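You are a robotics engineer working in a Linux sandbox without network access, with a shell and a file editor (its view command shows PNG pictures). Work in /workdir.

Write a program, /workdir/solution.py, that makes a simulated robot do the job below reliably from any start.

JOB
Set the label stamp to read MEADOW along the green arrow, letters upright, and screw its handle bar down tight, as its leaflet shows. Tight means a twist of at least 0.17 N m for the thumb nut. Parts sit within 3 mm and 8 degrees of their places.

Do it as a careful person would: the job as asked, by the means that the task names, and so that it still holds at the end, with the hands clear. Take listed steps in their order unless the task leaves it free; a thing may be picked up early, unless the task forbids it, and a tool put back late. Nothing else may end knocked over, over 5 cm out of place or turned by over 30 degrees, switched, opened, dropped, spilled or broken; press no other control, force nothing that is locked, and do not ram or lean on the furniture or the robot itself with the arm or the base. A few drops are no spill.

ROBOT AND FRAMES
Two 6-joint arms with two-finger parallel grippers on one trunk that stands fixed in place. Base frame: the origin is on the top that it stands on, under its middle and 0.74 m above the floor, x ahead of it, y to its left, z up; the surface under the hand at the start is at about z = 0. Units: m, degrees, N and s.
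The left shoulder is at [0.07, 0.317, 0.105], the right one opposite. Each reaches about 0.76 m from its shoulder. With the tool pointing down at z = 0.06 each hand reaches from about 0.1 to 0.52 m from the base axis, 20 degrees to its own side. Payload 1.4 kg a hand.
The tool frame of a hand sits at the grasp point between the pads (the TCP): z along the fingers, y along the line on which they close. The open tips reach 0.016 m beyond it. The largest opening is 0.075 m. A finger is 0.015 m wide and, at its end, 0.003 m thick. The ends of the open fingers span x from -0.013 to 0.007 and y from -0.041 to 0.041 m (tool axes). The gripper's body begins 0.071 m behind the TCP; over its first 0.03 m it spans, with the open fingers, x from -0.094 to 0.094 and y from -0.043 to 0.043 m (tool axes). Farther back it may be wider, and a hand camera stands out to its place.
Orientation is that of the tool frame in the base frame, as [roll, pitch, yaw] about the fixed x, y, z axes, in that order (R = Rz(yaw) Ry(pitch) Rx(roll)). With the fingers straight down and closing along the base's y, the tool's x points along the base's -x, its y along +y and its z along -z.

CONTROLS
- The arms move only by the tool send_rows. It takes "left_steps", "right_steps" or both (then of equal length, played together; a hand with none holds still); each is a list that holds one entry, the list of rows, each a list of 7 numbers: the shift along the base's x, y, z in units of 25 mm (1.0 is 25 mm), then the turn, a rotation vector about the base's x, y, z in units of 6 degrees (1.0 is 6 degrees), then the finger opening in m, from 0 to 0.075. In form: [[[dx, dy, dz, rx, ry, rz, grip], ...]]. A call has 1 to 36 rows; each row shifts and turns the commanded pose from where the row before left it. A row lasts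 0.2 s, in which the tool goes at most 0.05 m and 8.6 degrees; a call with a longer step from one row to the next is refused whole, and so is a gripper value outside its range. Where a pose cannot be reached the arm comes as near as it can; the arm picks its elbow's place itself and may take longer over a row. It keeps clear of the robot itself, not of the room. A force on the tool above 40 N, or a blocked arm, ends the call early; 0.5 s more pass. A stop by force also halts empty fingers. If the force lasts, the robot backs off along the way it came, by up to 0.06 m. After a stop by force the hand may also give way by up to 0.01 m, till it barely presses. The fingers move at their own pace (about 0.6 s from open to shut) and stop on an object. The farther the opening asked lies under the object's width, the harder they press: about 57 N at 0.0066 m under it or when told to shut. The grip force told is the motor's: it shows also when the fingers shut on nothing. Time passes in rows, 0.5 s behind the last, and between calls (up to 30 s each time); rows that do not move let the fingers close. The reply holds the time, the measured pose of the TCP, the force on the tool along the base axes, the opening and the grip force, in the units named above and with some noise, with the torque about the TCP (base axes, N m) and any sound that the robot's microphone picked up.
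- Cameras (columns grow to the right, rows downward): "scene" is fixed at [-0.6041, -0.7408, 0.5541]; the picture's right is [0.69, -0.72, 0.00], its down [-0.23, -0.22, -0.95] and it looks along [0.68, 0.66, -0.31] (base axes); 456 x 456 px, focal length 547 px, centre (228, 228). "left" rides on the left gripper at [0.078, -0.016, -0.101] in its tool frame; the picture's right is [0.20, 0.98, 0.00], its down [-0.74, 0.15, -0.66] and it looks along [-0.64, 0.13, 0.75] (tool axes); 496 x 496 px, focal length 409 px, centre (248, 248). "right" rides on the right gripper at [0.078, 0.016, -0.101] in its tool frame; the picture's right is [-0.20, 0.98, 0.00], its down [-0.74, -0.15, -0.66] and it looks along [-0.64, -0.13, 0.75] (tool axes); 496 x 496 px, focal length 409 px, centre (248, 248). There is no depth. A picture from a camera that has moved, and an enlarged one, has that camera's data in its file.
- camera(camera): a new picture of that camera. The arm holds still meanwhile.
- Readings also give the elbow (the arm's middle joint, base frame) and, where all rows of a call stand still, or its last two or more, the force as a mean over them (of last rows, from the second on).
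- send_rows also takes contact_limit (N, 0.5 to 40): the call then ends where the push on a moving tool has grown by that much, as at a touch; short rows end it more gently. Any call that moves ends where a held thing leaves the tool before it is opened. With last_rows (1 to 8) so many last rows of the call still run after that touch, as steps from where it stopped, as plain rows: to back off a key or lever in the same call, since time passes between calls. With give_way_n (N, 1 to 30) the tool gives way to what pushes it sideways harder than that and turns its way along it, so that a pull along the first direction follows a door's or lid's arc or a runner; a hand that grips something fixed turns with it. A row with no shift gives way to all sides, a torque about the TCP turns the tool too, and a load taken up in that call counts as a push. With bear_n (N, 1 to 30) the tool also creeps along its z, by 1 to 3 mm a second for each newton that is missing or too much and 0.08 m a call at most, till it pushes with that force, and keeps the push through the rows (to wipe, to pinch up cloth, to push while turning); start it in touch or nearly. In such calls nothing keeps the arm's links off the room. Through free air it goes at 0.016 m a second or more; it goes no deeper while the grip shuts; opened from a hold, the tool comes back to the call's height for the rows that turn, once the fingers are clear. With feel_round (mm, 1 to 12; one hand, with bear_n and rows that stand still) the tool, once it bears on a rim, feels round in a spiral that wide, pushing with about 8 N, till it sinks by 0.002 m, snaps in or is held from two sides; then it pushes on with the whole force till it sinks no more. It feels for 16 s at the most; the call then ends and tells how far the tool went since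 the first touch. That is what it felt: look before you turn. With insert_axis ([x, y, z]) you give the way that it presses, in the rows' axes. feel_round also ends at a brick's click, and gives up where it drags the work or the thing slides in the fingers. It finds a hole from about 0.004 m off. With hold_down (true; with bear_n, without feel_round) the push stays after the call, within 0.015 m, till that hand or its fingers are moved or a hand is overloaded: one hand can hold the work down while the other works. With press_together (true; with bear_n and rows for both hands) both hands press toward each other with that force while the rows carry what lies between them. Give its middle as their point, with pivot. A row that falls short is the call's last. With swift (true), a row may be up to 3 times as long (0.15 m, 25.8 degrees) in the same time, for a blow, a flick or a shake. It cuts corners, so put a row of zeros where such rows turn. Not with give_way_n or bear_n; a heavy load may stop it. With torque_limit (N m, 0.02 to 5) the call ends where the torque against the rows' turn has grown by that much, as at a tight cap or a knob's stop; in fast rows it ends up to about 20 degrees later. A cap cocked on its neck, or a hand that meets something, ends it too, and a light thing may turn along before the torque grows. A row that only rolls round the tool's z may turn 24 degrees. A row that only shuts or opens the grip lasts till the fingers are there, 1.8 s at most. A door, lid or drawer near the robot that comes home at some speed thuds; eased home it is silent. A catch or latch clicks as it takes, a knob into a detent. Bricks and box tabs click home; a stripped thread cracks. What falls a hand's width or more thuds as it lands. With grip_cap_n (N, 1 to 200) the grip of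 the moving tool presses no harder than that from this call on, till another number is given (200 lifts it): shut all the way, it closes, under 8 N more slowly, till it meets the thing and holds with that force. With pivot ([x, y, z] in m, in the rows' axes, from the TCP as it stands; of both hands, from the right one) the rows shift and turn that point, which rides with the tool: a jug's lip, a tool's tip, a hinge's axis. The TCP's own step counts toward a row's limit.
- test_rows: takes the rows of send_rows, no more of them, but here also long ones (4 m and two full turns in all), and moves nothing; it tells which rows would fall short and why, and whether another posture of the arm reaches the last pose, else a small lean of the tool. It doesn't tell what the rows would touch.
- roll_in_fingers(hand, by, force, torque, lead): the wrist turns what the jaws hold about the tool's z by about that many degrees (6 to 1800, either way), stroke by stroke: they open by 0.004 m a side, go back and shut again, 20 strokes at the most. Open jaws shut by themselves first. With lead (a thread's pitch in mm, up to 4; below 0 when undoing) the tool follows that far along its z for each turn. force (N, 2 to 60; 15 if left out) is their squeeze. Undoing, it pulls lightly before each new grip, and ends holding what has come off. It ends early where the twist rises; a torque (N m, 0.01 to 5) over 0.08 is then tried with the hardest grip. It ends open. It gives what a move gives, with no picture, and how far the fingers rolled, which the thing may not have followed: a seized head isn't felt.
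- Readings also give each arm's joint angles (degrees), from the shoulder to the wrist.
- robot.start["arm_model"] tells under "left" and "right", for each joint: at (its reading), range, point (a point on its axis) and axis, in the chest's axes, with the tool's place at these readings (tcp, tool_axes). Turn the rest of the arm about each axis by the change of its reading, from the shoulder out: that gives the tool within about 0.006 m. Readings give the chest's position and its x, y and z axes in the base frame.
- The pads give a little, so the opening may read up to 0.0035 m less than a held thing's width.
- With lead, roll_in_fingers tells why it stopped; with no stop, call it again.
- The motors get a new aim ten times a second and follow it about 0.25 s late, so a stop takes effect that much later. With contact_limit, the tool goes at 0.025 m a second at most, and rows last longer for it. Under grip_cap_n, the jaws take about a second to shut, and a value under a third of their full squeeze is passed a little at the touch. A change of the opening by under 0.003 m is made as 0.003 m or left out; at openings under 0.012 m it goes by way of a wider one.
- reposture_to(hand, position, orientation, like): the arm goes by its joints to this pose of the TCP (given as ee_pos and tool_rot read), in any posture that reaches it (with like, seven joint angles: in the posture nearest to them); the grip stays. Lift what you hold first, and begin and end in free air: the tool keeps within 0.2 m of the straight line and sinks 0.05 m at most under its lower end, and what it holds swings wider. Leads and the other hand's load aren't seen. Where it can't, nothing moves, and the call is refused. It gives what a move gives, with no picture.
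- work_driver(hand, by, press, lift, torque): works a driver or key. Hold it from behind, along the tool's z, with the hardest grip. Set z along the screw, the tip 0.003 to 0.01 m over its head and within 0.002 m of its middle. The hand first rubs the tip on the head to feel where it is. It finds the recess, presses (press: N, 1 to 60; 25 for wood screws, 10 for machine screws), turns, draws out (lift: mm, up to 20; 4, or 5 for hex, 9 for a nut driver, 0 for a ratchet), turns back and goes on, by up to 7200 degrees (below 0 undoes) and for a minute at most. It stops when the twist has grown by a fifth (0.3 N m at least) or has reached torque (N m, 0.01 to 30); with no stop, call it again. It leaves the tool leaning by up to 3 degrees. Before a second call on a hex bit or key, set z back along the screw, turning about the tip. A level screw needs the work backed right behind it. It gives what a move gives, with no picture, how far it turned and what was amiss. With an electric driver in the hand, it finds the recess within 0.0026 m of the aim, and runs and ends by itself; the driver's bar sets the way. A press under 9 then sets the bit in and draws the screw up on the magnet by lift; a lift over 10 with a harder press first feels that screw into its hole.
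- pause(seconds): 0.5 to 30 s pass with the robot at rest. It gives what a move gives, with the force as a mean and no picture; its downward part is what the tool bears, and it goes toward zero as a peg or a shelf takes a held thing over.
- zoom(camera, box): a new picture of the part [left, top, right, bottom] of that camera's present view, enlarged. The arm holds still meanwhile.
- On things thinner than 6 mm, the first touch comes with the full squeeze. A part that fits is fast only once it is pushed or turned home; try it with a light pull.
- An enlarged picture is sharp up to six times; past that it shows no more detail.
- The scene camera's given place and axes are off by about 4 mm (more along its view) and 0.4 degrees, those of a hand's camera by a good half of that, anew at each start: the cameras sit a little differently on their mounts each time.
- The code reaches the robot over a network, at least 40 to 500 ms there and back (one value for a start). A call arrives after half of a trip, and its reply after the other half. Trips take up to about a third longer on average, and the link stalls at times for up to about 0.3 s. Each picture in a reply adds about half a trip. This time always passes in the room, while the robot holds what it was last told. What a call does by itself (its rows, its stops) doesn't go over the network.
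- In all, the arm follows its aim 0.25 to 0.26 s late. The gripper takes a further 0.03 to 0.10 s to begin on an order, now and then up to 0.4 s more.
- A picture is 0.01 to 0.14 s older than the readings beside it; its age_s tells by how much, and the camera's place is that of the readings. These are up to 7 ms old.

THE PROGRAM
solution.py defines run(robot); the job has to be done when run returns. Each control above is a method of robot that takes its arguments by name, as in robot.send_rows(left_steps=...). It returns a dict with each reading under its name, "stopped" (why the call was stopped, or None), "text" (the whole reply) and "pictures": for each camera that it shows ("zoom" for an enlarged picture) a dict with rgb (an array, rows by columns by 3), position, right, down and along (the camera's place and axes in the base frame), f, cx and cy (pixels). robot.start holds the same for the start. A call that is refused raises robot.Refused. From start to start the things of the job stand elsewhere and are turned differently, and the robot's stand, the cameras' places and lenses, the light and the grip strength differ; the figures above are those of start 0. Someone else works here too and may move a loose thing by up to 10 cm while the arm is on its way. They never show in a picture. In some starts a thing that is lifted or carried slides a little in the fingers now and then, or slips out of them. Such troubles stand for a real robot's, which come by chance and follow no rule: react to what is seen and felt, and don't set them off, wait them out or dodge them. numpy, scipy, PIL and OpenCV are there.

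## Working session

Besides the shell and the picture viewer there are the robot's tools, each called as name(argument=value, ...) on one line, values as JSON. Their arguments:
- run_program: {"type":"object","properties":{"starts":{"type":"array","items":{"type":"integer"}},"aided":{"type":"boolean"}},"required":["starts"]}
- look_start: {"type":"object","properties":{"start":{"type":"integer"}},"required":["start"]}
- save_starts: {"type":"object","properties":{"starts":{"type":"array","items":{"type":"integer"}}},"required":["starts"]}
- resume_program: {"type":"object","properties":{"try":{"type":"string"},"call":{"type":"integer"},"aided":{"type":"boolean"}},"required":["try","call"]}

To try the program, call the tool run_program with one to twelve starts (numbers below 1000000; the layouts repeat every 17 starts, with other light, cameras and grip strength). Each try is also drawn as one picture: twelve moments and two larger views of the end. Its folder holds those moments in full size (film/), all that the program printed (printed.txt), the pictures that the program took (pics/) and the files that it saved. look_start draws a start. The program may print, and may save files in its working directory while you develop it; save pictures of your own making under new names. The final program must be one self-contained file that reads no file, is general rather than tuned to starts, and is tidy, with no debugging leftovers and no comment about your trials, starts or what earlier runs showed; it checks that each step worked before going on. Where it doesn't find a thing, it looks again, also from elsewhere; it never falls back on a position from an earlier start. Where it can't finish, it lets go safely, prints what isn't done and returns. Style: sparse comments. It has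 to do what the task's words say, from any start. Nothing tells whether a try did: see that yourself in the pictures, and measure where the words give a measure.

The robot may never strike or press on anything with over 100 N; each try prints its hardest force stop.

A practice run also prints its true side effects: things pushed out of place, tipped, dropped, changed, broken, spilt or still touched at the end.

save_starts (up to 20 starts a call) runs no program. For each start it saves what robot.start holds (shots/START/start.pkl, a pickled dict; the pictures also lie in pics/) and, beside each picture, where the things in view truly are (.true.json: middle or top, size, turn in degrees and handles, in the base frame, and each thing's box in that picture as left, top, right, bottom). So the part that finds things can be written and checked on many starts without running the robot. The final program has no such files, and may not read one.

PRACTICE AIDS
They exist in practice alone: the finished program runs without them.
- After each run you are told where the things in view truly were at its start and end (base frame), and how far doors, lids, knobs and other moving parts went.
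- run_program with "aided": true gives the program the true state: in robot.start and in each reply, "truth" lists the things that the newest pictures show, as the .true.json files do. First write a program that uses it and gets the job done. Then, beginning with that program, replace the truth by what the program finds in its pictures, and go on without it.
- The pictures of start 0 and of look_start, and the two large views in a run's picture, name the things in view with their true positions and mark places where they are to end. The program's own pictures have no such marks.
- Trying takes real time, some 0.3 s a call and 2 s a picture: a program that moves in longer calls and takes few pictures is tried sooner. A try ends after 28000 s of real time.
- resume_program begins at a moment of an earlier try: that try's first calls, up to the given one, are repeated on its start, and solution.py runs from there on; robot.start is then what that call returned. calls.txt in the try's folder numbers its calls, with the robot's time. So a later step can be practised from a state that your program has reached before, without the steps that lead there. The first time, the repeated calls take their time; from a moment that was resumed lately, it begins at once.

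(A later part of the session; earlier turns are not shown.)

```bash
cd /workdir && cat build.sh && wc -l src/*.py && ls runs | tail -20
```

```text
#!/bin/bash
cd /workdir; if [ -z "$1" ]; then cat src/[0-9]_*.py > solution.py; else cat src/[0-9]_*.py dev/hooks.py dev/truth.py dev/$1.py > solution.py; fi; python3 -m py_compile solution.py && wc -l solution.py
  154 src/0_base.py
  210 src/1_vision.py
  153 src/2_models.py
  325 src/3_arm.py
  115 src/4_plan.py
  179 src/5_world.py
  333 src/6_find.py
  460 src/7_job.py
 1929 total
025_start96
026_start100
026_start105
026_start110
026_start77
026_start86
027_start102
027_start103
027_start104
027_start106
027_start107
027_start108
028_start103
029_start103
030_start109
030_start111
030_start112
030_start113
030_start114
030_start115
```

```bash
cd /workdir && cat src/7_job.py
```

```text
# ---------------------------------------------------------------- picking up and setting down

class Handler(Finder):
    def stops(self, thing, ground, rests, step=30):
        """Poses in which the thing can be set down on free spots between the arms."""
        grid = np.array([shift(x, y) for x in np.arange(0.14, 0.47, 0.01) for y in np.arange(-0.35, 0.351, 0.01)])
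        free = ground.room(grid, np.r_[ring(0.015, 0, n=6), ring(0.03, 0, n=10)], 6) > -1 * MM
        spots = []
        for p in sorted(grid[free & self.bare(grid[:, :3, 3]), :3, 3],
                        key=lambda p: max(norm(p - arm.chain.base) for arm in self.arms)):
            if all(norm(p - s) > 0.045 + 0.3 * abs(p[1]) for s in spots):
                spots.append(p)
        if not spots:
            raise Setback("no free spot on the table")
        stops = np.array([pose(rz(a), p) @ X for p in spots[:24] for a in range(0, 360, step) for X in rests])
        return stops[ground.room(stops, thing.bulk, 10) > -1 * MM]

    def plan(self, thing, goals, lift):
        """The arm and grasp to pick the thing with, and where it goes: a goal, or a stop for a new grasp. Or None."""
        grasps, ground = GRASPS[thing.kind], self.ground(thing)
        here = grasp_costs(self.arms, grasps, thing.pose[None], ground, 0.012, 0.6)[0] + thing.shunned
        there = 1.5 * grasp_costs(self.arms, grasps, goals, self.ground(thing, *self.blocks), lift)
        there[:, :, ~grasps.final] = np.inf
        stops, costs, checked = np.zeros((0, 4, 4)), None, set()
        while len(checked) < 60:
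            direct, to_go = here + there.min(0), there.min(0)
            onward = np.full((1, *here.shape), np.inf)
            if direct.min() > 9 and costs is None:
                rests = thing.rests()[:1 if thing.pose[2, 2] > 0.7 else 6]
                stops = self.stops(thing, ground, rests, 90 if thing.kind == "nut" else 30)
                costs = grasp_costs(self.arms, grasps, stops, ground, 0.012)
            for _ in range(4 if len(stops) else 0):
                onward = costs + 6 + (costs + to_go).min((1, 2), keepdims=True)
                to_go = np.minimum(to_go, onward.min(0))
            total = np.minimum(direct, here + onward.min(0))
            a, k = np.unravel_index(total.argmin(), total.shape)
            if np.isinf(total[a, k]):
                break
            arm, last = self.arms[a], total[a, k] == direct[a, k]
            i = (there if last else onward)[:, a, k].argmin()
            self.use(arm)
            arm.opening = grasps.width[k] + PLAY
            if (a, k) not in checked:
                checked.add((a, k))
                here[a, k] += arm.cramped(thing.pose @ grasps.poses[k])
            elif (a, k, last, i) not in checked:
                checked.add((a, k, last, i))
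                (there if last else costs)[i, a, k] += arm.cramped((goals if last else stops)[i] @ grasps.poses[k])
            else:
                return (arm, k, i, None) if last else (arm, k, None, stops[i])
        return None

    def drag(self, thing):
        """Draws a thing that no grasp reaches into the open, with the fingertips on its top."""
        ground, planned = self.ground(thing), thing.pose
        P = carry(planned, thing.points)
        top = P[P[:, 2] > P[:, 2].max() - 2 * MM].mean(0)
        tips = np.array([tool_pose(h, a, top, 0, -6.5 * MM * np.sign(a))
                         for h, a in options(range(0, 360, 15), range(-40, 51, 10)).T])
        moves = np.array([shift(*rz(a) @ EX * length) for a in range(0, 360, 15) for length in (0.035, 0.055)])
        costs = grasp_costs(self.arms, Grasps(tips, 0.008 - PLAY), np.array([shift(), *moves]), ground, 0.012)
        costs = costs[1:] + costs[0]
        for cost, move in zip(costs, moves):
            way = np.array([shift(*u * move[:3, 3]) @ planned for u in (0.25, 0.5, 0.75, 1)])
            reach = min(norm(top + move[:3, 3] - arm.chain.base) for arm in self.arms)
            cost += 300 * np.mean(np.subtract(*ground.under(way, thing.bulk, ground.grown[2])) < -2 * MM)
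            cost += 40 * np.mean([ground.under(move, ring(r, 0) + top, ground.grown[6])[1] > 0 for r in (0.03, 0.045)])
            cost += 200 * max(abs(reach - 0.32) - 0.12, 0)
        for _ in range(40):
            m, a, k = np.unravel_index(costs.argmin(), costs.shape)
            if np.isinf(costs[m, a, k]):
                break
            arm, touch = self.arms[a], inv(planned) @ tips[k]
            self.use(arm)
            arm.opening = 0.008
            if np.isinf(arm.cramped(tips[k])):
                costs[:, a, k] = np.inf
            elif np.isinf(arm.cramped(moves[m] @ tips[k])):
                costs[m, a, k] = np.inf
            else:
                self.approach(arm, thing, shift(z=3 * MM) @ tips[k])
                arm.settle(shift(z=3 * MM) @ thing.pose @ touch, TIP, 1.5 * MM)
                T = shift(z=-7 * MM) @ thing.pose @ touch
                arm.follow([*arm.line(T), *arm.line(moves[m] @ T, T)], 0.004, press=True)
                thing.lose(carry(moves[m], thing.centre))
                return arm.follow(arm.rise(arm.tool(), 0.04), 0.012)

    def confirm(self, arm, thing, planned):
        """Checks that the thing is still at its planned pose, unless it is hidden from here."""
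        view = arm.see()
        seen = self.sight(arm, thing, [view], 0.012)
        if not seen and view.edges(thing.shape, inv(arm.camera()) @ thing.pose)[0][:, 9].sum() > 35:
            thing.lose(carry(planned, thing.middle))
            raise Setback(f"the {thing.name} is not where it was")
        distance, angle = apart(planned, thing.pose)
        if distance > 0.012 or angle > 8:
            raise Setback(f"the {thing.name} has moved")

    def approach(self, arm, thing, T):
        """Brings the empty hand down to T, looking twice whether the thing is still there."""
        planned = thing.pose
        self.travel(arm, arm.tool(arm.rise(T, 0.04)[-1]))
        self.confirm(arm, thing, planned)
        T = thing.pose @ inv(planned) @ T
        arm.follow([*arm.rise(T, 0.025)[::-1], arm.joints(T)], 0.012)
        self.confirm(arm, thing, planned)

    def close_on(self, arm, T, force):
        arm.settle(T, 0.6 * TIP, 0.9 * MM)
        if norm(arm.miss(T, 0.6 * TIP, arm.q)[:3]) > 5 * MM:
            raise Setback(f"the {arm.hand} hand does not get to its place")
        arm.grip(0, grip_cap_n=force)

    def pick(self, arm, thing, k, sure):
        grasps = GRASPS[thing.kind]
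        grasp, width = grasps.poses[k], grasps.width[k]
        self.use(arm)
        arm.opening = width + PLAY
        tried = np.outer([a is arm for a in self.arms], norm((grasps.poses - grasp).reshape(-1, 16)) < 0.3)
        thing.shunned = thing.shunned + 2.0 * tried
        self.approach(arm, thing, thing.pose @ grasp)
        self.close_on(arm, thing.pose @ grasp, grasps.force)
        if not width - 0.006 < arm.width < width + 0.004:
            thing.lose(thing.centre)
            raise Setback(f"missed the {thing.name}")
        arm.load, arm.grasp, arm.hold = thing, grasp, inv(arm.tool()) @ thing.pose
        arm.hold[1, 3] -= carry(arm.hold, thing.middle)[1]
        arm.follow(arm.rise(arm.tool(), 0.03), 0.012)
        self.check_hold(arm, sure)
        thing.shunned = thing.shunned - 2.0 * tried

    def release(self, arm):
        thing, arm.load = arm.load, None
        if thing:
            thing.put(arm.tool() @ arm.hold, 3 * MM, 4, 2 * MM, 3)
        arm.grip(max(arm.width, 0.024) + 0.016)
        arm.follow(arm.rise(arm.tool(), 0.033), 0.012)

    def set_down(self, arm, X):
        thing = arm.load
        self.travel(arm, arm.tool(arm.rise(X @ inv(arm.hold), 0.03)[-1]))
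        self.check_hold(arm, False)
        T = X @ inv(arm.hold)
        T[2, 3] += max(2 * MM - carry(T, self.swept(arm)[:-len(thing.bulk)])[:, 2].min(), 0)
        arm.follow([*arm.rise(T, 0.02)[::-1], *arm.line(shift(z=-3 * MM) @ T, T)], 0.006, press=True)
        self.release(arm)
        thing.put(thing.flat(thing.pose), 3 * MM, 4)
        self.confirm(arm, thing, thing.pose)

    def put_aside(self, arm):
        """Sets the load down on a free spot: flat if the hand can, else as it hangs."""
        thing, ground = arm.load, self.ground()
        hanging = ry(-10) @ DOWN @ arm.hold[:3, :3]
        hanging = pose(hanging, -hanging @ thing.middle)
        hanging[2, 3] -= carry(hanging, thing.points)[:, 2].min()
        stops = self.stops(thing, ground, [*thing.rests(), hanging])
        lifted = shift(z=4 * MM) @ stops
        costs = grasp_costs([arm], Grasps([inv(arm.hold)], arm.width), lifted, ground, 0.012, 0.6)[:, 0, 0]
        costs += 5 * (stops[:, 2, 2] < 0.7) + 30 * (np.abs(stops[:, 2, :3]).max(1) < 0.995)
        costs += 10 * norm(stops[:, :3, 3] - arm.tool()[:3, 3])
        if not np.isfinite(costs).any():
            raise Setback(f"nowhere to put the {thing.name}")
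        self.set_down(arm, stops[costs.argmin()])

    def free_hands(self):
        """After a setback: sets down what a hand still holds, and lifts the open hand off."""
        arm = self.active
        arm.note(self.robot.pause(seconds=1))
        try:
            self.check_grip(arm)
        except Setback:
            pass
        if arm.load:
            self.put_aside(arm)
        elif not arm.opening:
            self.release(arm)

    def let_go(self):
        """The last resort: lowers a load straight down onto what is under it."""
        arm = self.active
        if arm.load:
            room = self.ground().room(arm.tool(), self.swept(arm), 2)
            arm.follow(arm.line(shift(z=-room) @ arm.tool()), 0.008)
            self.release(arm)

    def make_room(self, thing):
        """At first only has the thing and its neighbours looked at anew; the next time, drags it."""
        thing.stuck = not thing.stuck
        if not thing.stuck:
            return self.drag(thing)
        for other in [t for t in self.parts if t.known and not t.carrier and norm(t.centre - thing.centre) < 0.1]:
            other.lose(other.centre)
        self.find([thing], self.parts)

    def fetch(self, thing, places, lift):
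        """Gets the thing into a hand, in a grasp that reaches one of the places, given in the frame."""
        for _ in range(6):
            plan = self.plan(thing, self.frame.pose @ places, lift)
            if not plan:
                self.make_room(thing)
                break
            arm, k, goal, stop = plan
            self.pick(arm, thing, k, stop is None)
            if stop is None:
                return arm, places[goal]
            self.set_down(arm, stop)
        raise Setback(f"found no good grasp of the {thing.name}")


# ---------------------------------------------------------------- the job

class Job(Handler):
    # The torque reading at which a nut is left; it includes the wrist's friction.
    TIGHT = 0.36
    NUT_SEAT = (COLLAR_TOP + BAR_THICK) * MM

    def __init__(self, robot):
        super().__init__(robot)
        self.proofread, self.tight = False, []

    def see_stamp(self, arm, views):
        """Takes the frame, and the bar once it is on, as landmarks."""
        return any([self.sight(arm, t, views) for t in (self.frame, self.bar) if t is self.frame or t.carrier])

    def sits(self, arm, thing, place, view, height):
        """Whether the thing shows on this place in the frame; if so, it is taken to ride there from now on."""
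        thing.put(place, 0.6 * MM, 3, 4 * MM, 3, self.frame)
        if self.sight(arm, thing, self.with_close_up(arm, thing, view)[-1:]):
            d = gap(place, thing.seat)
            turned = norm(d[3:5] if thing.kind == "nut" else d[3:])
            if norm(d[:2]) < 2 * MM and -8 * MM < d[2] < height and turned < 6 * DEG:
                return True
        thing.lose(thing.centre)
        return False

    def with_close_up(self, arm, thing, view):
        P = carry(inv(arm.camera()), thing.centre)
        return [view] if thing is self.bar else [view, self.close_up(arm, view, P, thing.radius + 0.016)]

    def line_up(self, arm, entry, clear, within):
        """Holds the load just over its entry pose, given in the frame, so that the shoulder alone lowers it there."""
        def target():
            return self.frame.pose @ entry @ inv(arm.hold)

        self.travel(arm, arm.tool(arm.rise(target(), clear)[-1]))
        for attempt in range(6):
            if not self.see_stamp(arm, self.check_hold(arm)):
                self.frame.loosen(2 * MM, 1)
                raise Setback("cannot make out the frame")
            distance, angle = apart(inv(arm.hold), arm.grasp)
            if distance > 8 * MM or angle > 12:
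                raise Setback(f"the {arm.load.name} has slid in the fingers")
            if attempt == 0:
                arm.follow(arm.line(shift(z=5 * MM) @ target()), 0.008)
            if arm.settle(target(), arm.hold[:3, 3], within * (1 + attempt / 4), 5 * MM) and attempt:
                break
        if norm(arm.miss(target(), arm.hold[:3, 3], arm.q)[:2]) > 3.5 * MM:
            raise Setback(f"cannot line the {arm.load.name} up")
        return target()

    def push(self, arm, T, depth):
        """Lowers the load from over its entry at T by depth and presses it home; gives how far short it stays."""
        point, home = arm.hold[:3, 3], shift(z=-depth) @ T
        q = arm.q.copy()
        while arm.miss(T, point, q)[2] < 3 * MM:
            q[1] += 0.05
        arm.follow([q, *arm.line(shift(z=-8 * MM) @ home, arm.tool(q))], 0.004, press=True)
        for size in (0.8, 1.5, 2.2):
            if -arm.miss(home, point, arm.q)[2] < 2 * MM:
                break
            wiggle = [(0, 0.4, 0, np.sin(a), np.cos(a), 2 * np.sin(a / 2)) for a in np.linspace(0, 4 * np.pi, 17)]
            arm.send([*arm.aim + size * np.array(wiggle), arm.aim])
        self.frame.loosen(0.7 * MM, 0.3)
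        self.check_hold(arm, False)
        return (inv(self.frame.pose) @ arm.tool() @ arm.hold)[2, 3]

    def insert(self, thing, places, depth, clear, height=1.6 * MM):
        """Brings the thing down by depth onto one of the places, given in the frame, and checks that it sits there."""
        self.find([self.frame])
        for _ in range(2):  # it may be there already, if it slipped out just above
            X = inv(self.frame.pose) @ (thing.pose if thing.known else shift(*thing.last))
            place = min(places, key=lambda place: apart(place, X) @ np.array([1, 1e-5]))
            off = norm((place - X)[:2, 3])
            near = (off < 0.006 and apart(place, X)[1] < 15) if thing.known else off < 0.03
            if near and self.inspect([(thing, place)], height):
                return
            if thing.known:
                break
            self.find([thing])
        arm, place = self.fetch(thing, places, depth + 0.008)
        for _ in range(3):
            T = self.line_up(arm, shift(z=depth) @ place, clear, 0.5 * MM)
            if self.push(arm, T, depth) < place[2, 3] + 4 * MM:
                break
            arm.follow(arm.rise(arm.tool(), 0.025), 0.008)
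        else:
            raise Setback(f"the {thing.name} does not go in")
        self.release(arm)
        view = arm.see()
        self.see_stamp(arm, [view])
        if not self.sits(arm, thing, place, view, height):
            raise Setback(f"the {thing.name} does not sit right")

    def inspect(self, seats, height):
        """Looks from up to three places whether each thing sits on its place."""
        used = set()
        for _ in range(3):
            arm = self.go_and_look(sum(self.around((self.frame.pose @ X)[:3, 3], 0.04) for _, X in seats), used)
            view = arm.see()
            if self.see_stamp(arm, [view]):
                seats = [(thing, place) for thing, place in seats if not self.sits(arm, thing, place, view, height)]
            if not seats:
                return True
        return False

    def pocket(self, block):
        return shift((self.blocks.index(block) - 2.5) * POCKET_PITCH * MM, 0, -SHANK * MM)

    def set_letter(self, block):
        self.insert(block, self.pocket(block)[None], SHANK * MM, 0.022)

    def read_word(self):
        self.proofread = self.inspect([(block, self.pocket(block)) for block in self.blocks], 2.2 * MM)

    def set_bar(self):
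        places = np.array([pose(rz(a), COLLAR_TOP * MM * EZ) for a in (0, 180)])
        self.insert(self.bar, places, (STUD_TOP - COLLAR_TOP) * MM, 0.015)

    def set_nut(self, nut):
        taken = [np.sign(other.seat[0, 3]) for other in self.nuts if other.carrier]
        places = [pose(rz(a), np.array([side * STUD_X, 0, STUD_TOP - 8]) * MM)
                  for side in (-1, 1) if side not in taken for a in range(0, 360, 15)]
        self.insert(nut, np.array(places), 8 * MM, 0.015, 4 * MM)

    def circle(self, nut):
        """The arm that can go farthest round the nut, and its tool poses there in clockwise order."""
        ground, choices = self.ground(nut), []
        for lean in (0, 10, 20, 30):
            poses = np.array([tool_pose(-h, lean, 9 * MM * EZ, 4.5 * MM) for h in range(0, 360, 4)])
            costs = grasp_costs(self.arms, Grasps(poses, 24.6 * MM), self.upright(nut)[None], ground, 0.01)[0]
            for arm, blocked in zip(self.arms, np.isinf(costs)):
                order = np.roll(np.arange(len(poses)), -blocked.argmax())
                arc = max(np.split(order, np.flatnonzero(blocked[order])), key=len)[3:-2]
                choices.append((len(arc) * (1 - lean / 45) + 5 * (arm is self.active), arm, poses[arc]))
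        _, arm, poses = max(choices, key=lambda choice: choice[0])
        if len(poses) < 12:
            raise Setback(f"cannot turn the {nut.name}")
        return arm, poses

    def see_nut(self, arm, nut):
        """Measures how far down its stud the nut is."""
        self.frame.loosen(0.5 * MM, 0.2)
        nut.loosen(0.15 * MM, 0, 0.6 * MM, 0.5)
        views = self.with_close_up(arm, nut, arm.see())
        self.see_stamp(arm, views)
        if not self.sight(arm, nut, views[-1:]):
            nut.lose(nut.centre)
            raise Setback(f"the {nut.name} is not on its stud")

    def upright(self, nut):
        return pose(self.frame.pose[:3, :3], nut.pose[:3, 3])

    def screw(self, nut):
        """Runs the nut down in long, light strokes, then tightens it in short ones with a hard grip."""
        arm, grasps = self.circle(nut)
        self.use(arm)
        arm.opening, snug = 0.042, nut in self.tight
        rolls = arm.joints(self.upright(nut) @ grasps)[:, 5]
        middle = min(np.abs(rolls - 16).argmin(), len(grasps) - 9)
        T = self.upright(nut) @ grasps[middle if snug else 0]
        self.travel(arm, arm.tool(arm.rise(T, 0.025)[-1]))
        self.see_nut(arm, nut)
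        for _ in range(50):
            path, first = arm.joints(self.upright(nut) @ grasps), middle if snug else 0
            at = np.abs(path[:, 5] - arm.q[5]).argmin()
            back = np.linspace(at, first, abs(at - first) + 1).round().astype(int)
            arm.follow(path[back], 0.04 if at != first else 0.01)
            arm.take_aim()
            self.see_nut(arm, nut)
            self.close_on(arm, self.upright(nut) @ grasps[first], 200 if snug else 10)
            if not 0.02 < arm.width < 0.028:
                raise Setback(f"missed the {nut.name}")
            path, down = arm.joints(self.upright(nut) @ grasps), nut.seat[2, 3] < self.NUT_SEAT + 2 * MM
            if snug:
                twist = self.tighten(arm, arm.joints(self.upright(nut) @ grasps[first:first + 9]))
            else:
                twist = arm.twist if arm.follow(path, torque_limit=0.1) else 0.2
            arm.grip(0.042)
            if snug and twist >= self.TIGHT:
                self.release(arm)
                if not down:
                    raise Setback(f"the {nut.name} jams before it is down")
                return self.tight.append(nut)
            snug = down and twist > 0.12
        raise Setback(f"the {nut.name} does not tighten")

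    def tighten(self, arm, path):
        """Turns on in small steps till two readings in a row are high enough; gives the last twist."""
        steps = np.linspace(0, len(path) - 1, 2 * len(path) - 1)[1:]
        path = np.array([np.interp(steps, range(len(path)), column) for column in (path - path[0] + arm.q).T]).T
        for aim in arm.ahead(path)[0]:
            arm.send([aim] * 2)
            twist = arm.twist
            if twist >= self.TIGHT:
                arm.note(self.robot.pause(seconds=0.5))
                twist = (twist + arm.twist) / 2
            if twist >= self.TIGHT or arm.width < 0.0215:
                break
        return twist

    def left_to_do(self):
        """The open steps in their order, as (words, action, arguments)."""
        steps = [(not self.surveyed, "finding the parts", self.survey)]
        steps += [(not b.carrier, f"setting the {b.name}", self.set_letter, b) for b in self.blocks]
        steps += [(not self.proofread, "checking the word", self.read_word),
                  (not self.bar.carrier, "laying the handle bar on", self.set_bar)]
        for nut in self.nuts:
            steps += [(not nut.carrier, f"putting the {nut.name} on", self.set_nut, nut),
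                      (nut not in self.tight, f"tightening the {nut.name}", self.screw, nut)]
        if self.tight:
            first = self.tight[0]
            steps += [(self.tight.count(first) < 2, f"retightening the {first.name}", self.screw, first)]
        return [step[1:] for step in steps if step[0]]

    def attempt(self, action, *arguments):
        try:
            action(*arguments)
            return True
        except (Setback, self.robot.Refused, ValueError, IndexError, cv2.error) as setback:
            print("Setback:", setback)
            for arm in self.arms:
                arm.aim = arm.aim if isinstance(setback, Setback) else None
            return False

    def work(self):
        tries = Counter()
        while self.left_to_do() and not any(arm.load for arm in self.arms):
            steps = self.left_to_do()
            if steps[0][1] == self.set_letter:
                # A stubborn letter lets others go first; the leaflet sets them three at a time.
                steps = sorted((step for step in steps if step[1] == self.set_letter),
                               key=lambda step: tries[step[0]] // 3 + self.blocks.index(step[2]) // 3 * 2)
            words, *step = steps[0]
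            tries[words] += 1
            if tries[words] > 12:
                break
            if not self.attempt(*step):
                any(self.attempt(action) for action in (self.free_hands, self.free_hands, self.let_go))
        for arm in sorted(self.arms, key=lambda arm: arm is not self.active):
            if arm.load:
                self.attempt(self.release, arm)
            self.attempt(self.park, arm)
        left = [words for words, *_ in self.left_to_do()]
        print("Not done: " + "; ".join(left) if left else "Done: the stamp reads MEADOW and both thumb nuts are tight.")


def run(robot):
    Job(robot).work()
```

```bash
cd /workdir && cat src/6_find.py
```

```text
# ---------------------------------------------------------------- searching the table

CELL = 0.004
TABLE = np.stack(np.meshgrid(np.arange(-0.1, 0.9, CELL), np.arange(-0.8, 0.8, CELL), [0.0], indexing="ij"), -1)[:, :, 0]
PLACES = TABLE[::5, ::5].reshape(-1, 3) + 0.015 * EZ
LOOKOUTS = np.array([[base, shoulder, elbow, -5, yaw, roll] for base in range(-90, 91, 15)
                     for shoulder, elbow in ((-25, 25), (-12, 10), (0, -2), (20, -28), (31, -42))
                     for yaw, roll in ((0, 0), (-10, 55), (10, -55), (-8, 105), (8, -105))], float)

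# Large things from above: rectangles in mm, painted in turn with how much table, wood and other colours speak for them.
PATTERNS = {
    "frame": [((-140, 140, -62, 62), (0.7, 0, -0.7)), ((-114, 114, -36, 36), (-1, 0, 1))],
    "holder": [((-100, 100, -80, 80), (0, -1, 0)), ((-78, 78, -58, 58), (-1, 1, 0))],
    "bar": [((-122, 122, -36, 36), (0.1, -0.5, 0)), ((-100, 100, -14, 14), (-0.5, 1, 0))],
    "leaflet": [((-250, 250, -30, 0), (1, 0, 0)), ((-250, 250, 0, 50), (2, 0, 0)),
                ((-210, 210, 0, 50), (-1.5, 0, 0.5))],
}

# Small things, in mm: the corners of the coloured part, and points that look like wood where they show beside it.
OUTLINES = {"block": (corners((-10, 10), (-12, 12), (SHANK, BLOCK_TOP)), corners((-5, 5), (-5, 5), (3, 8, 13))),
            "nut": (np.r_[ring(7.5, 0, n=8), ring(12.3, 4, n=12), ring(12.3, NUT_TOP, n=12)], ring(5, 9))}
TUMBLES = Rotation.random(15000, random_state=0).as_matrix()


class Snapshot:
    """A picture sorted by colour, with the camera's cast taken off by the table's hue."""

    def __init__(self, view, mask=None):
        r, g, b = np.moveaxis(np.log(view.img + 6), 2, 0)
        mask = np.ones(r.shape, np.uint8) if mask is None else mask
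        self.view, self.mask, self.hue = view, mask, np.complex64(0.87 * (r - b) + 1j * (g - (r + b) / 2))
        table = (np.abs(self.hue.imag - 0.23) < 0.13) & (np.abs(self.hue.real) < 0.4) & (mask > 0)
        if table.mean() > 0.05:
            self.hue += HUES["table"] - np.median(self.hue.real[table]) - 1j * np.median(self.hue.imag[table])
        table = np.abs(self.hue - HUES["table"]) < 0.08
        wood = (np.abs(np.angle(self.hue / HUES["wood"])) < 0.5) & (np.abs(np.abs(self.hue) - 0.38) < 0.22)
        self.classes = np.uint8(np.dstack([table, wood, ~table & ~wood, mask]) * mask[..., None] * 255)

    def shows_table(self, P):
        """Whether a fair part of these points in the camera show the table; at the leaflet's drawings they do not."""
        uv = self.view.project(P)
        near = self.view.sample(uv[None], self.classes)[0][self.view.inside(uv)].sum(0)
        return near[0] > 0.25 * near[3]

    def like(self, hue):
        share = self.hue / hue
        return self.mask & (np.abs(share) > 0.55) & (np.abs(np.angle(share)) < (0.24 if hue.real > 0 else 0.45))

    def blobs(self, camera, hue):
        """Points in the camera where a patch of this hue has about the size of a small part."""
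        like = cv2.morphologyEx(self.like(hue), cv2.MORPH_CLOSE, np.ones((7, 7)))
        _, _, stats, centres = cv2.connectedComponentsWithStats(like)
        for i in np.argsort(-stats[1:, 4]) + 1:
            ray = self.view.ray(centres[i])
            P = ray * (camera[2, 3] - 0.02) / max(-camera[2, :3] @ ray, 0.01)
            if norm(P) < 0.56 and 130 < stats[i, 4] * (P[2] / self.view.f / MM) ** 2 < 2000:
                yield P

    def tumbled(self, thing, P):
        """Poses of any tilt near P in the camera, whose outline best matches the largest patch of the thing's hue."""
        like = cv2.morphologyEx(self.like(thing.hue), cv2.MORPH_OPEN, np.ones((3, 3)))
        like = cv2.morphologyEx(like, cv2.MORPH_CLOSE, np.ones((21, 21)))
        count, patches, stats, _ = cv2.connectedComponentsWithStats(like)
        if count < 2:
            return []
        patch, ways = patches == 1 + stats[1:, 4].argmax(), ring(1, 0, n=24)[:, :2]
        extent = (np.argwhere(patch)[:, ::-1] @ ways.T).max(0)
        middle = extent @ ways / 12
        extent -= ways @ middle
        head, shank = (points * MM for points in OUTLINES[thing.kind])
        turned = (head - head.mean(0)) @ TUMBLES.swapaxes(1, 2)
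        reach = ((self.view.project(turned + P) - self.view.project(P)) @ ways.T).max(1)
        reach -= reach @ ways @ ways.T / 12
        scale = reach @ extent / norm(reach) ** 2
        at = self.view.ray(middle) * norm(P) / scale[:, None] - TUMBLES @ head.mean(0)
        wood = self.view.sample(self.view.project(shank @ TUMBLES.swapaxes(1, 2) + at[:, None]),
                                np.float32(np.where(patch, 0.5, self.classes[..., 1] / 255)))
        misfit = norm(reach * scale[:, None] - extent) / extent.mean()
        cost = 10 * misfit + (np.log(scale) / 0.15) ** 2 - 3 * wood.mean(1)
        return [pose(TUMBLES[i], at[i]) for i in np.argsort(cost)[:200]]


def from_above(view, classes, camera, height, steepest=0.33):
    """The shares of table, wood, other colours and all that is seen, on the level plane at this height."""
    P = carry(inv(camera), TABLE + height * EZ)
    uv = view.project(P)
    seen = (P[..., 2] > 0.02) & view.inside(uv) & (camera[2, 3] - height > steepest * norm(P))
    return view.sample(np.clip(uv, -1, 1e4), classes) * np.float32(seen[..., None] / 255)


def match(top, pattern, step, turns=180):
    """The best few places of a pattern in a view from above, as (score, pose)."""
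    half = int(np.hypot(*np.abs(pattern[0][0])[1:3]) * MM / CELL) + 8
    padded = np.pad(np.float32(top[..., :3]), ((half, half), (half, half), (0, 0)))
    u, scores = np.arange(-half, half + 1) * CELL / MM, []
    for yaw in range(0, turns, step):
        kernel, w = np.zeros((len(u), len(u), 3), np.float32), (u[:, None] + 1j * u) * np.exp(-1j * yaw * DEG)
        for (x0, x1, y0, y1), weights in pattern:
            kernel[(x0 <= w.real) & (w.real < x1) & (y0 <= w.imag) & (w.imag < y1)] = weights
        scores.append(cv2.matchTemplate(padded, kernel, cv2.TM_CCORR) / kernel.max(2).sum())
    best, yaw = np.max(scores, 0), np.argmax(scores, 0) * step
    for _ in range(3):
        at = np.unravel_index(best.argmax(), best.shape)
        yield best[at], pose(rz(yaw[at]), TABLE[at])
        best[norm(TABLE - TABLE[at]) < 0.06] = 0


class Finder(Bench):
    LOOSE = np.diag([0.02] * 3 + [12 * DEG] * 3) ** 2

    def __init__(self, robot):
        super().__init__(robot)
        self.album, self.chart, self.searched = [], np.zeros((*TABLE.shape[:2], 4)), set()
        self.blind, self.surveyed = True, False
        view = View(robot.start["pictures"]["scene"])
        self.widen_rim(from_above(view, Snapshot(view).classes, view.told, 0, 0.2))

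    def widen_rim(self, top):
        table = cv2.morphologyEx(np.uint8(top[..., 0] > 0.5), cv2.MORPH_OPEN, np.ones((7, 7)))
        points = np.vstack([self.rim, TABLE[table > 0]])
        self.rim = points[ConvexHull(points[:, :2]).vertices]

    def open_part(self, arm, view, things=()):
        """The pixels that neither the gripper nor one of these things covers."""
        mask = np.ones(view.rgb.shape[:2], np.uint8)
        bodies = [carry(inv(arm.mount), solid.points) for solid in gripper_solids(arm.width)]
        bodies += [carry(inv(arm.camera()) @ t.pose, solid.points) for t in things for solid in t.shape.solids]
        for P in bodies:
            if P[:, 2].min() > 0.005:
                cv2.fillConvexPoly(mask, cv2.convexHull(np.int32(view.project(P))), 0)
        return cv2.erode(mask, np.ones((9, 9)))

    def coverage(self, camera, view, mask):
        """How well a small part would show at each place."""
        P = carry(inv(camera), PLACES)
        uv, distance = view.project(P), norm(P)
        u, v = np.int32(np.clip(uv, 0, view.size - 1)).T
        steep = np.clip((camera[2, 3] / distance - 0.42) / 0.2, 0, 1)
        return mask[v, u] * view.inside(uv, 25) * steep * np.clip((0.56 - distance) / 0.15, 0, 1)

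    def go_and_look(self, weight, used, arms=None):
        """Takes the arm and posture that show most of the weighted places."""
        ground, choices = self.ground(), []
        for arm in arms or self.arms:
            mask = cv2.erode(self.open_part(arm, arm.view), np.ones((31, 31)))
            poses, points = np.array([arm.tool(q) for q in LOOKOUTS]), self.swept(arm)
            free = (ground.room(poses, points, 20) > 0.03) & (ground.overhang(poses, points) == 0)
            for i in np.flatnonzero(free & (LOOKOUTS[:, 1] <= (0 if self.blind else 90))):
                way = np.abs(LOOKOUTS[i] - arm.q) @ [1, 1, 1, 0, 0, 0.4] + 150 * (arm is not self.active)
                gain = weight @ self.coverage(poses[i] @ arm.mount, arm.view, mask) / (200 + way)
                choices.append((gain * ((arm, i) not in used), arm, i))
        _, arm, i = max(choices, key=lambda choice: choice[0])
        used.add((arm, i))
        self.use(arm)
        arm.opening = arm.WIDE
        self.travel(arm, arm.tool(LOOKOUTS[i]))
        return arm

    def identify(self, thing, view, groups):
        """Tries groups of poses in turn and gives the first fit that is good in spite of its look-alikes, or None.

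        A group comes with the number of pixels by which its poses may be off.
        """
        def best(starts, *reaches):
            fits = [Fit([view], thing.shape, X, X, self.LOOSE, (*reaches, 6, 4, 3, 2, 2)) for X in starts]
            return max(fits, key=lambda fit: fit.share if fit.share < 0.78 else 1 + (fit.share - 0.7) * fit.count)

        far = 17 if thing.hue else 6
        for poses, reach in groups:
            starts = slide(view, thing.shape, poses, reach)
            if starts and starts[0][0] > 0.2:
                fit = best([X for _, X in starts[:5]], far, 2 * far // 3)
                if fit.share > 0.45:
                    fit = best([fit.X @ twin for twin in TWINS[thing.kind]], far - 2)
                if 0.55 < fit.share < 0.95 and thing.hue and thing.last is not None:
                    middle = carry(fit.X, thing.middle)
                    swings = [about(middle, rot(w * DEG)) @ fit.X for a in (10, 20) for w in ring(a, 0, n=6)]
                    fit = best([fit.X] + [X for _, X in slide(view, thing.shape, swings, 40)[:5]], 12)
                if fit.share > 0.78 and fit.count > 0.45 * thing.shape.visible(fit.X)[:, 9].sum():
                    return fit
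        return None

    def likely(self, arm, shot, thing, surround):
        """Whether the thing may lie amid these points: in reach, and on the table unless it fell onto something."""
        centre = surround.mean(0)
        near = centre[0] > -0.1 and min(norm(centre - a.chain.base) for a in self.arms) < 0.68
        beside = any(norm(t.centre - centre) < t.radius + 0.02 for t in self.standing(self.leaflet))
        return near and ((beside and thing.last is not None) or shot.shows_table(carry(inv(arm.camera()), surround)))

    def guesses(self, thing, camera, P, view):
        """Groups of poses in the camera, the likelier first, in which the thing's head would show in line with P."""
        def spun(rest):
            head, way = carry(rest, [0, 0, thing.points[:, 2].max() - 0.007]), camera[:3, :3] @ P
            at = camera[:3, 3] + way * (head[2] - camera[2, 3]) / way[2]
            turns = (0,) if thing.kind == "nut" and abs(rest[2, 2]) > 0.99 else range(0, 360, 15)
            return [inv(camera) @ pose(rz(a), at) @ shift(*-head) @ rest for a in turns]

        rests = thing.rests() if thing.kind == "block" else [thing.rests()[i] for i in (0, 1, 5)]
        yield spun(rests[0]), 120
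        yield [X for rest in rests[1:] for X in spun(rest)], 120
        if thing.last is not None:
            yield Snapshot(view).tumbled(thing, P), 28

    def spot_small(self, arm, shot, thing, zooms):
        """Gives the places where the thing may lie, if it is not made out at any."""
        camera, leads = arm.camera(), []
        for P in shot.blobs(camera, thing.hue):
            centre = carry(camera, P)
            if not self.likely(arm, shot, thing, centre + ring(0.03, 0, n=24)):
                continue
            others = [carry(inv(camera), t.centre) for t in self.standing(thing) if t.hue]
            if arm.tuned and any(norm(np.cross(Q, P / norm(P))) < 0.014 for Q in others):
                continue
            key = next((key for key in zooms if norm(key - P) < 0.008), tuple(P))
            zooms[key] = zooms.get(key) or self.close_up(arm, shot.view, P, 0.035)
            self.screen(arm, [zooms[key]], thing, centre)
            fit = self.identify(thing, zooms[key], self.guesses(thing, camera, P, zooms[key]))
            same = [t for t in self.standing() if t.hue == thing.hue]
            if fit and not any(self.learn(arm, t, fit, 30) for t in same) and self.adopt(arm, thing, fit):
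                return []
            leads.append(centre)
        return leads

    def spot_large(self, arm, shot, thing):
        camera, leads = arm.camera(), []
        top = {"frame": PLATE_TOP, "holder": 18, "bar": BAR_THICK}[thing.kind] * MM
        for lift in (0, 0.04) if thing is self.bar and thing.last is not None else (0,):
            for score, X in match(from_above(shot.view, shot.classes, camera, top + lift), PATTERNS[thing.kind], 4):
                (x0, x1, y0, y1), _ = PATTERNS[thing.kind][0]
                surround = carry(X, corners(np.linspace(x0, x1, 12), (y0, y1), (top / MM,)) * MM)
                if score < 0.3 or not self.likely(arm, shot, thing, surround):
                    continue
                self.screen(arm, [shot.view], thing, X[:3, 3])
                turns = [X @ pose(rz(a + b), lift * EZ) for a in (-5, -2.5, 0, 2.5, 5) for b in (0, 180)]
                groups = [(inv(camera) @ turns @ shift(y=-rest[1, 3]) @ rest, 42)
                          for rest in thing.rests()[:1 if thing.last is None else 2]]
                fit = self.identify(thing, shot.view, groups)
                if fit and self.adopt(arm, thing, fit):
                    return []
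                leads += [X[:3, 3]] * int(score > 0.4)
        return leads

    def update_chart(self):
        """Lays the pictures so far on the table, by what is now known of the arms, and seeks the leaflet's foot."""
        self.chart[:] = 0
        for arm, q, classes in self.album:
            if arm.tuned:
                self.chart += from_above(arm.view, classes, arm.tool(q) @ arm.mount, 0)
        score, X = next(match(self.chart / np.maximum(self.chart[..., 3:], 1), PATTERNS["leaflet"], 3, 360))
        if score > 0.6:
            self.leaflet.put(X, 5 * MM, 2)
        self.blind &= not self.leaflet.known and len(self.album) < 14

    def look_round(self, arm):
        """Looks for all that is missing in a new picture. Gives how well each place showed, and leads to follow."""
        view, zooms = arm.see(), {}
        shot = Snapshot(view, self.open_part(arm, view))
        loose = [t for t in self.things if not t.carrier and t is not self.leaflet]
        for thing in loose:
            if thing.known and (arm.tuned or thing.radius > 0.05):
                if view.inside(view.project(carry(inv(arm.camera()), thing.centre)), 20):
                    self.sight(arm, thing, [view])
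        leads = sum((self.spot_small(arm, shot, t, zooms) for t in loose if t.hue and not (t.known and arm.tuned)), [])
        leads += sum((self.spot_large(arm, shot, t) for t in loose if not t.hue and not t.known), [])
        known = self.standing(self.leaflet)
        leads = [p for p in leads if all(norm(p - t.centre) > 0.015 + 0.7 * t.radius for t in known)]
        if arm.tuned:
            self.widen_rim(from_above(view, shot.classes, arm.camera(), 0, 0.5))
        if not self.surveyed:
            self.album.append((arm, arm.q, shot.classes))
            self.update_chart()
        mask = cv2.erode(self.open_part(arm, view, known), np.ones((21, 21)))
        shown = [self.coverage(arm.camera(), view, part) for part in (mask, 0.7 * shot.mask)]
        return np.maximum(*shown), leads

    def around(self, point, radius):
        return np.exp(-0.5 * (norm((PLACES - point)[:, :2]) / radius) ** 2)

    def find(self, needed, wanted=()):
        """Looks from one place after another, first where a missing thing last was."""
        r = np.min([norm(PLACES - arm.chain.base) for arm in self.arms], axis=0)
        reachable = (r > 0.06) * np.clip((0.66 - r) / 0.1, 0, 1) * np.clip(PLACES[:, 0] / 0.1 + 0.2, 0.1, 1)
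        unseen, leads, followed = np.ones(len(PLACES)), [], []
        for count in range(45):
            missing = [t for t in (*needed, *(wanted if count < 18 else ())) if not t.known]
            if not missing:
                return self.searched.clear()
            weight = np.mean([np.exp(-(PLACES[:, 1] / 0.6) ** 4) if t.last is None else
                              0.01 + self.around(t.last, 0.07) + 0.1 * self.around(t.last, 0.2) for t in missing], 0)
            leads = [p for p in leads if sum(norm(p - before) < 0.05 for before in followed) < 2][:1]
            followed += leads
            weight = reachable * weight * unseen + sum(4 * self.around(p, 0.06) for p in leads)
            try:
                arm = self.go_and_look(weight, self.searched) if count else self.active
            except Setback:
                continue
            shown, leads = self.look_round(arm)
            unseen *= 1 - 0.85 * shown
            if not self.surveyed and sum(not thing.known for thing in self.refused) > 2:
                self.forget()
        if not all(t.known for t in needed):
            raise Setback("cannot find the " + ", the ".join(t.name for t in needed if not t.known))

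    def forget(self):
        """Starts afresh, since an early sighting must have been wrong."""
        for thing in (self.frame, self.holder, *self.parts):
            thing.lose(None)
        for arm in self.arms:
            self.belief.fade(arm.part, 0, arm.DOUBT)
            arm.tuned = False
        self.refused, self.searched = set(), set()
        raise Setback("the sightings contradict each other")

    def survey(self):
        for arm in self.arms:
            for base in (0, -25, 25, -50):
                if arm.find_mount():
                    break
                self.travel(arm, arm.tool(arm.TUCKED + [base * arm.side, 0, 0, 0, 0, 0]))
        self.find([self.frame, *self.parts], [self.holder, self.leaflet])
        for arm in sorted(self.arms, key=lambda arm: arm is not self.active):
            used = set()
            for place in (-0.08, 0.08, 0):
                self.go_and_look(self.around(carry(self.frame.pose, place * EX), 0.06), used, [arm])
                self.look_round(arm)
        self.surveyed, self.blind = True, False

    def bare(self, points):
        """Whether the table was seen bare all round these points."""
        table = cv2.blur(np.float32(self.chart[..., 0] > 0.4 * self.chart[..., 3]), (15, 15))
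        return table[tuple(np.int32((points - TABLE[0, 0])[:, :2] / CELL).T)] > 0.8
```

```bash
cd /workdir && head -60 runs/030_start113/trace.txt | cut -c1-170; echo ......; grep -n "SETBACK" runs/030_start115/trace.txt | cut -c1-150; cat runs/030_start113/printed.txt | head -20
```

```text
[0 0s] STEP survey
[1 0s] mount left True 1.0 [-2.3 -0.8 -0.9 -0.   0.  -0. ]
[2 0s] mount right True 1.0 [ 1.4 -0.1 -3.1 -0.   0.   0.1]
[9 15s] lookout right [ 45.  -0.  -2.  -5. -10.  55.]
[11 15s] noid letter E 0.39 n86
[12 15s] noid letter D 0.46 n41
[12 15s] noid letter D 0.38 n86
[13 15s] see r letter O ok 1.00 n74 [ 0.1  0.   3.8  0.1 -0.3 -0. ]
[13 15s] ADOPT letter O True [0.23 0.15 0.02] [-0. -0.  1.] 27
[13 15s] see r thumb nut 1 ok 0.97 n94 [-0.   0.  -1.   0.4  0.3  0. ]
[13 15s] ADOPT thumb nut 1 True [ 0.38 -0.1   0.01] [-0.  0.  1.] 0
[13 15s] see r stamp frame ok 0.87 n322 [-0.  -0.   0.9 -0.1  0.3 -0. ]
[13 15s] ADOPT stamp frame True [0.33 0.07 0.04] [-0. -0.  1.] -85
[16 29s] lookout right [ 45. -13.  10.  -5.  -8. 104.]
[17 29s] sightfail r letter O 0.00 n0
[17 29s] see r thumb nut 1 ok 0.88 n94 [-2.2  4.6  0.6  0.6  0.  -1.1]
[18 29s] noid letter D 0.36 n90
[19 29s] see r letter W ok 0.99 n151 [-0.  -0.1 -3.  -0.3  0.   0. ]
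[19 29s] ADOPT letter W True [ 0.21 -0.    0.02] [ 0. -0.  1.] 34
[19 29s] see r handle bar ok 0.93 n123 [ 0.6 -0.1  1.6 -0.2 -1.   0. ]
[19 29s] ADOPT handle bar True [ 0.22 -0.19  0.03] [ 0. -0.  1.] -16
[22 39s] lookout right [-15. -12.  10.  -5.  -8. 106.]
[23 39s] sightfail r letter W 0.00 n0
[23 39s] see r handle bar ok 0.95 n93 [ -5.7 -10.3  -1.    0.    0.3   0.3]
[23 39s] sightfail r thumb nut 1 0.00 n0
[29 55s] lookout left [  0. -12.  10.  -5.  10. -55.]
[30 55s] sightfail l stamp frame 0.00 n0
[31 55s] noid letter E 0.92 n49
[32 55s] see l letter A ok 1.00 n119 [-0.2  0.8 -6.1  2.9  0.6 -0. ]
[32 55s] ADOPT letter A True [0.47 0.25 0.02] [-0.  0.  1.] 5
[33 55s] see l letter D ok 1.00 n116 [-0.  -0.  -0.2 -0.2  0.1 -0. ]
[33 55s] ADOPT letter D True [0.44 0.43 0.02] [-0. -0.  1.] -4
[34 55s] noid thumb nut 2 0.00 n0
[34 55s] see l letter holder ok 0.96 n141 [-0.1 -0.2 -1.4 -1.3  0.8  0. ]
[34 55s] ADOPT letter holder True [0.34 0.3  0.01] [-0. -0.  1.] 91
[37 64s] lookout left [-15. -12.  10.  -5.  10. -55.]
[38 64s] see l stamp frame ok 0.89 n248 [ 2.8 18.1  2.3  0.2 -0.1  0.5]
[38 64s] see l letter holder ok 1.00 n103 [ 2.2  1.1  0.2  0.2 -0.   0.2]
[38 64s] see l letter A ok 0.92 n53 [ 0.2 -0.4 -0.1  0.  -0.  -0. ]
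[38 64s] sightfail l letter O 0.00 n2
[38 64s] sightfail l thumb nut 1 0.00 n0
[39 64s] see l letter E ok 0.98 n154 [-0.1 -0.2 -1.9 -0.5  0.3  0. ]
[39 64s] ADOPT letter E True [0.49 0.08 0.02] [-0. -0.  1.] -110
[40 64s] see l thumb nut 1 FAIL 0.95 n95 [65.4 95.1  1.2  0.1 -0.1  4.8]
[40 64s] see l thumb nut 2 ok 0.95 n95 [ 0.   0.   1.2  0.1 -0.1  0. ]
[40 64s] ADOPT thumb nut 2 True [ 0.45 -0.03  0.01] [ 0. -0.  1.] -5
[43 72s] lookout left [ 45. -11.  10.  -5.  11. -55.]
[44 72s] see l letter D ok 0.96 n135 [-4.2  0.  -0.7  0.2  0.1  0.3]
[47 79s] lookout left [-15.  20. -28.  -5.  10. -55.]
[48 79s] see l letter E ok 0.93 n133 [ 0.8  1.8  3.   0.4 -0.1 -0.1]
[48 79s] see l letter A ok 0.95 n108 [-0.5 -0.2 -0.4 -0.1 -0.   0.2]
[48 79s] sightfail l thumb nut 2 0.00 n0
[51 85s] lookout left [ 15.  20. -27.  -5.  10. -55.]
[52 85s] see l letter D ok 0.97 n120 [-0.3 -1.6  0.3 -0.1 -0.  -0.4]
[55 94s] lookout left [ -45.  -25.   25.   -5.    8. -105.]
[56 94s] sightfail l letter O 0.66 n115
[56 94s] see l letter W ok 0.86 n30 [ 0.3 -2.2  2.4 -0.4 -0.1 -0. ]
[57 94s] noid letter M 1.00 n40
[60 100s] lookout left [ -30.  -24.   25.   -5.    8. -105.]
[61 100s] see l letter O ok 0.89 n90 [-1.3 -2.8 -1.   0.1  0.1 -0.4]
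......
163:[225 377s] SETBACK cannot make out the frame
calls 816 pics 245 real 943s cpu 163s rss 349MB
[816 1438s] PRINT Done: the stamp reads MEADOW and both thumb nuts are tight.
```

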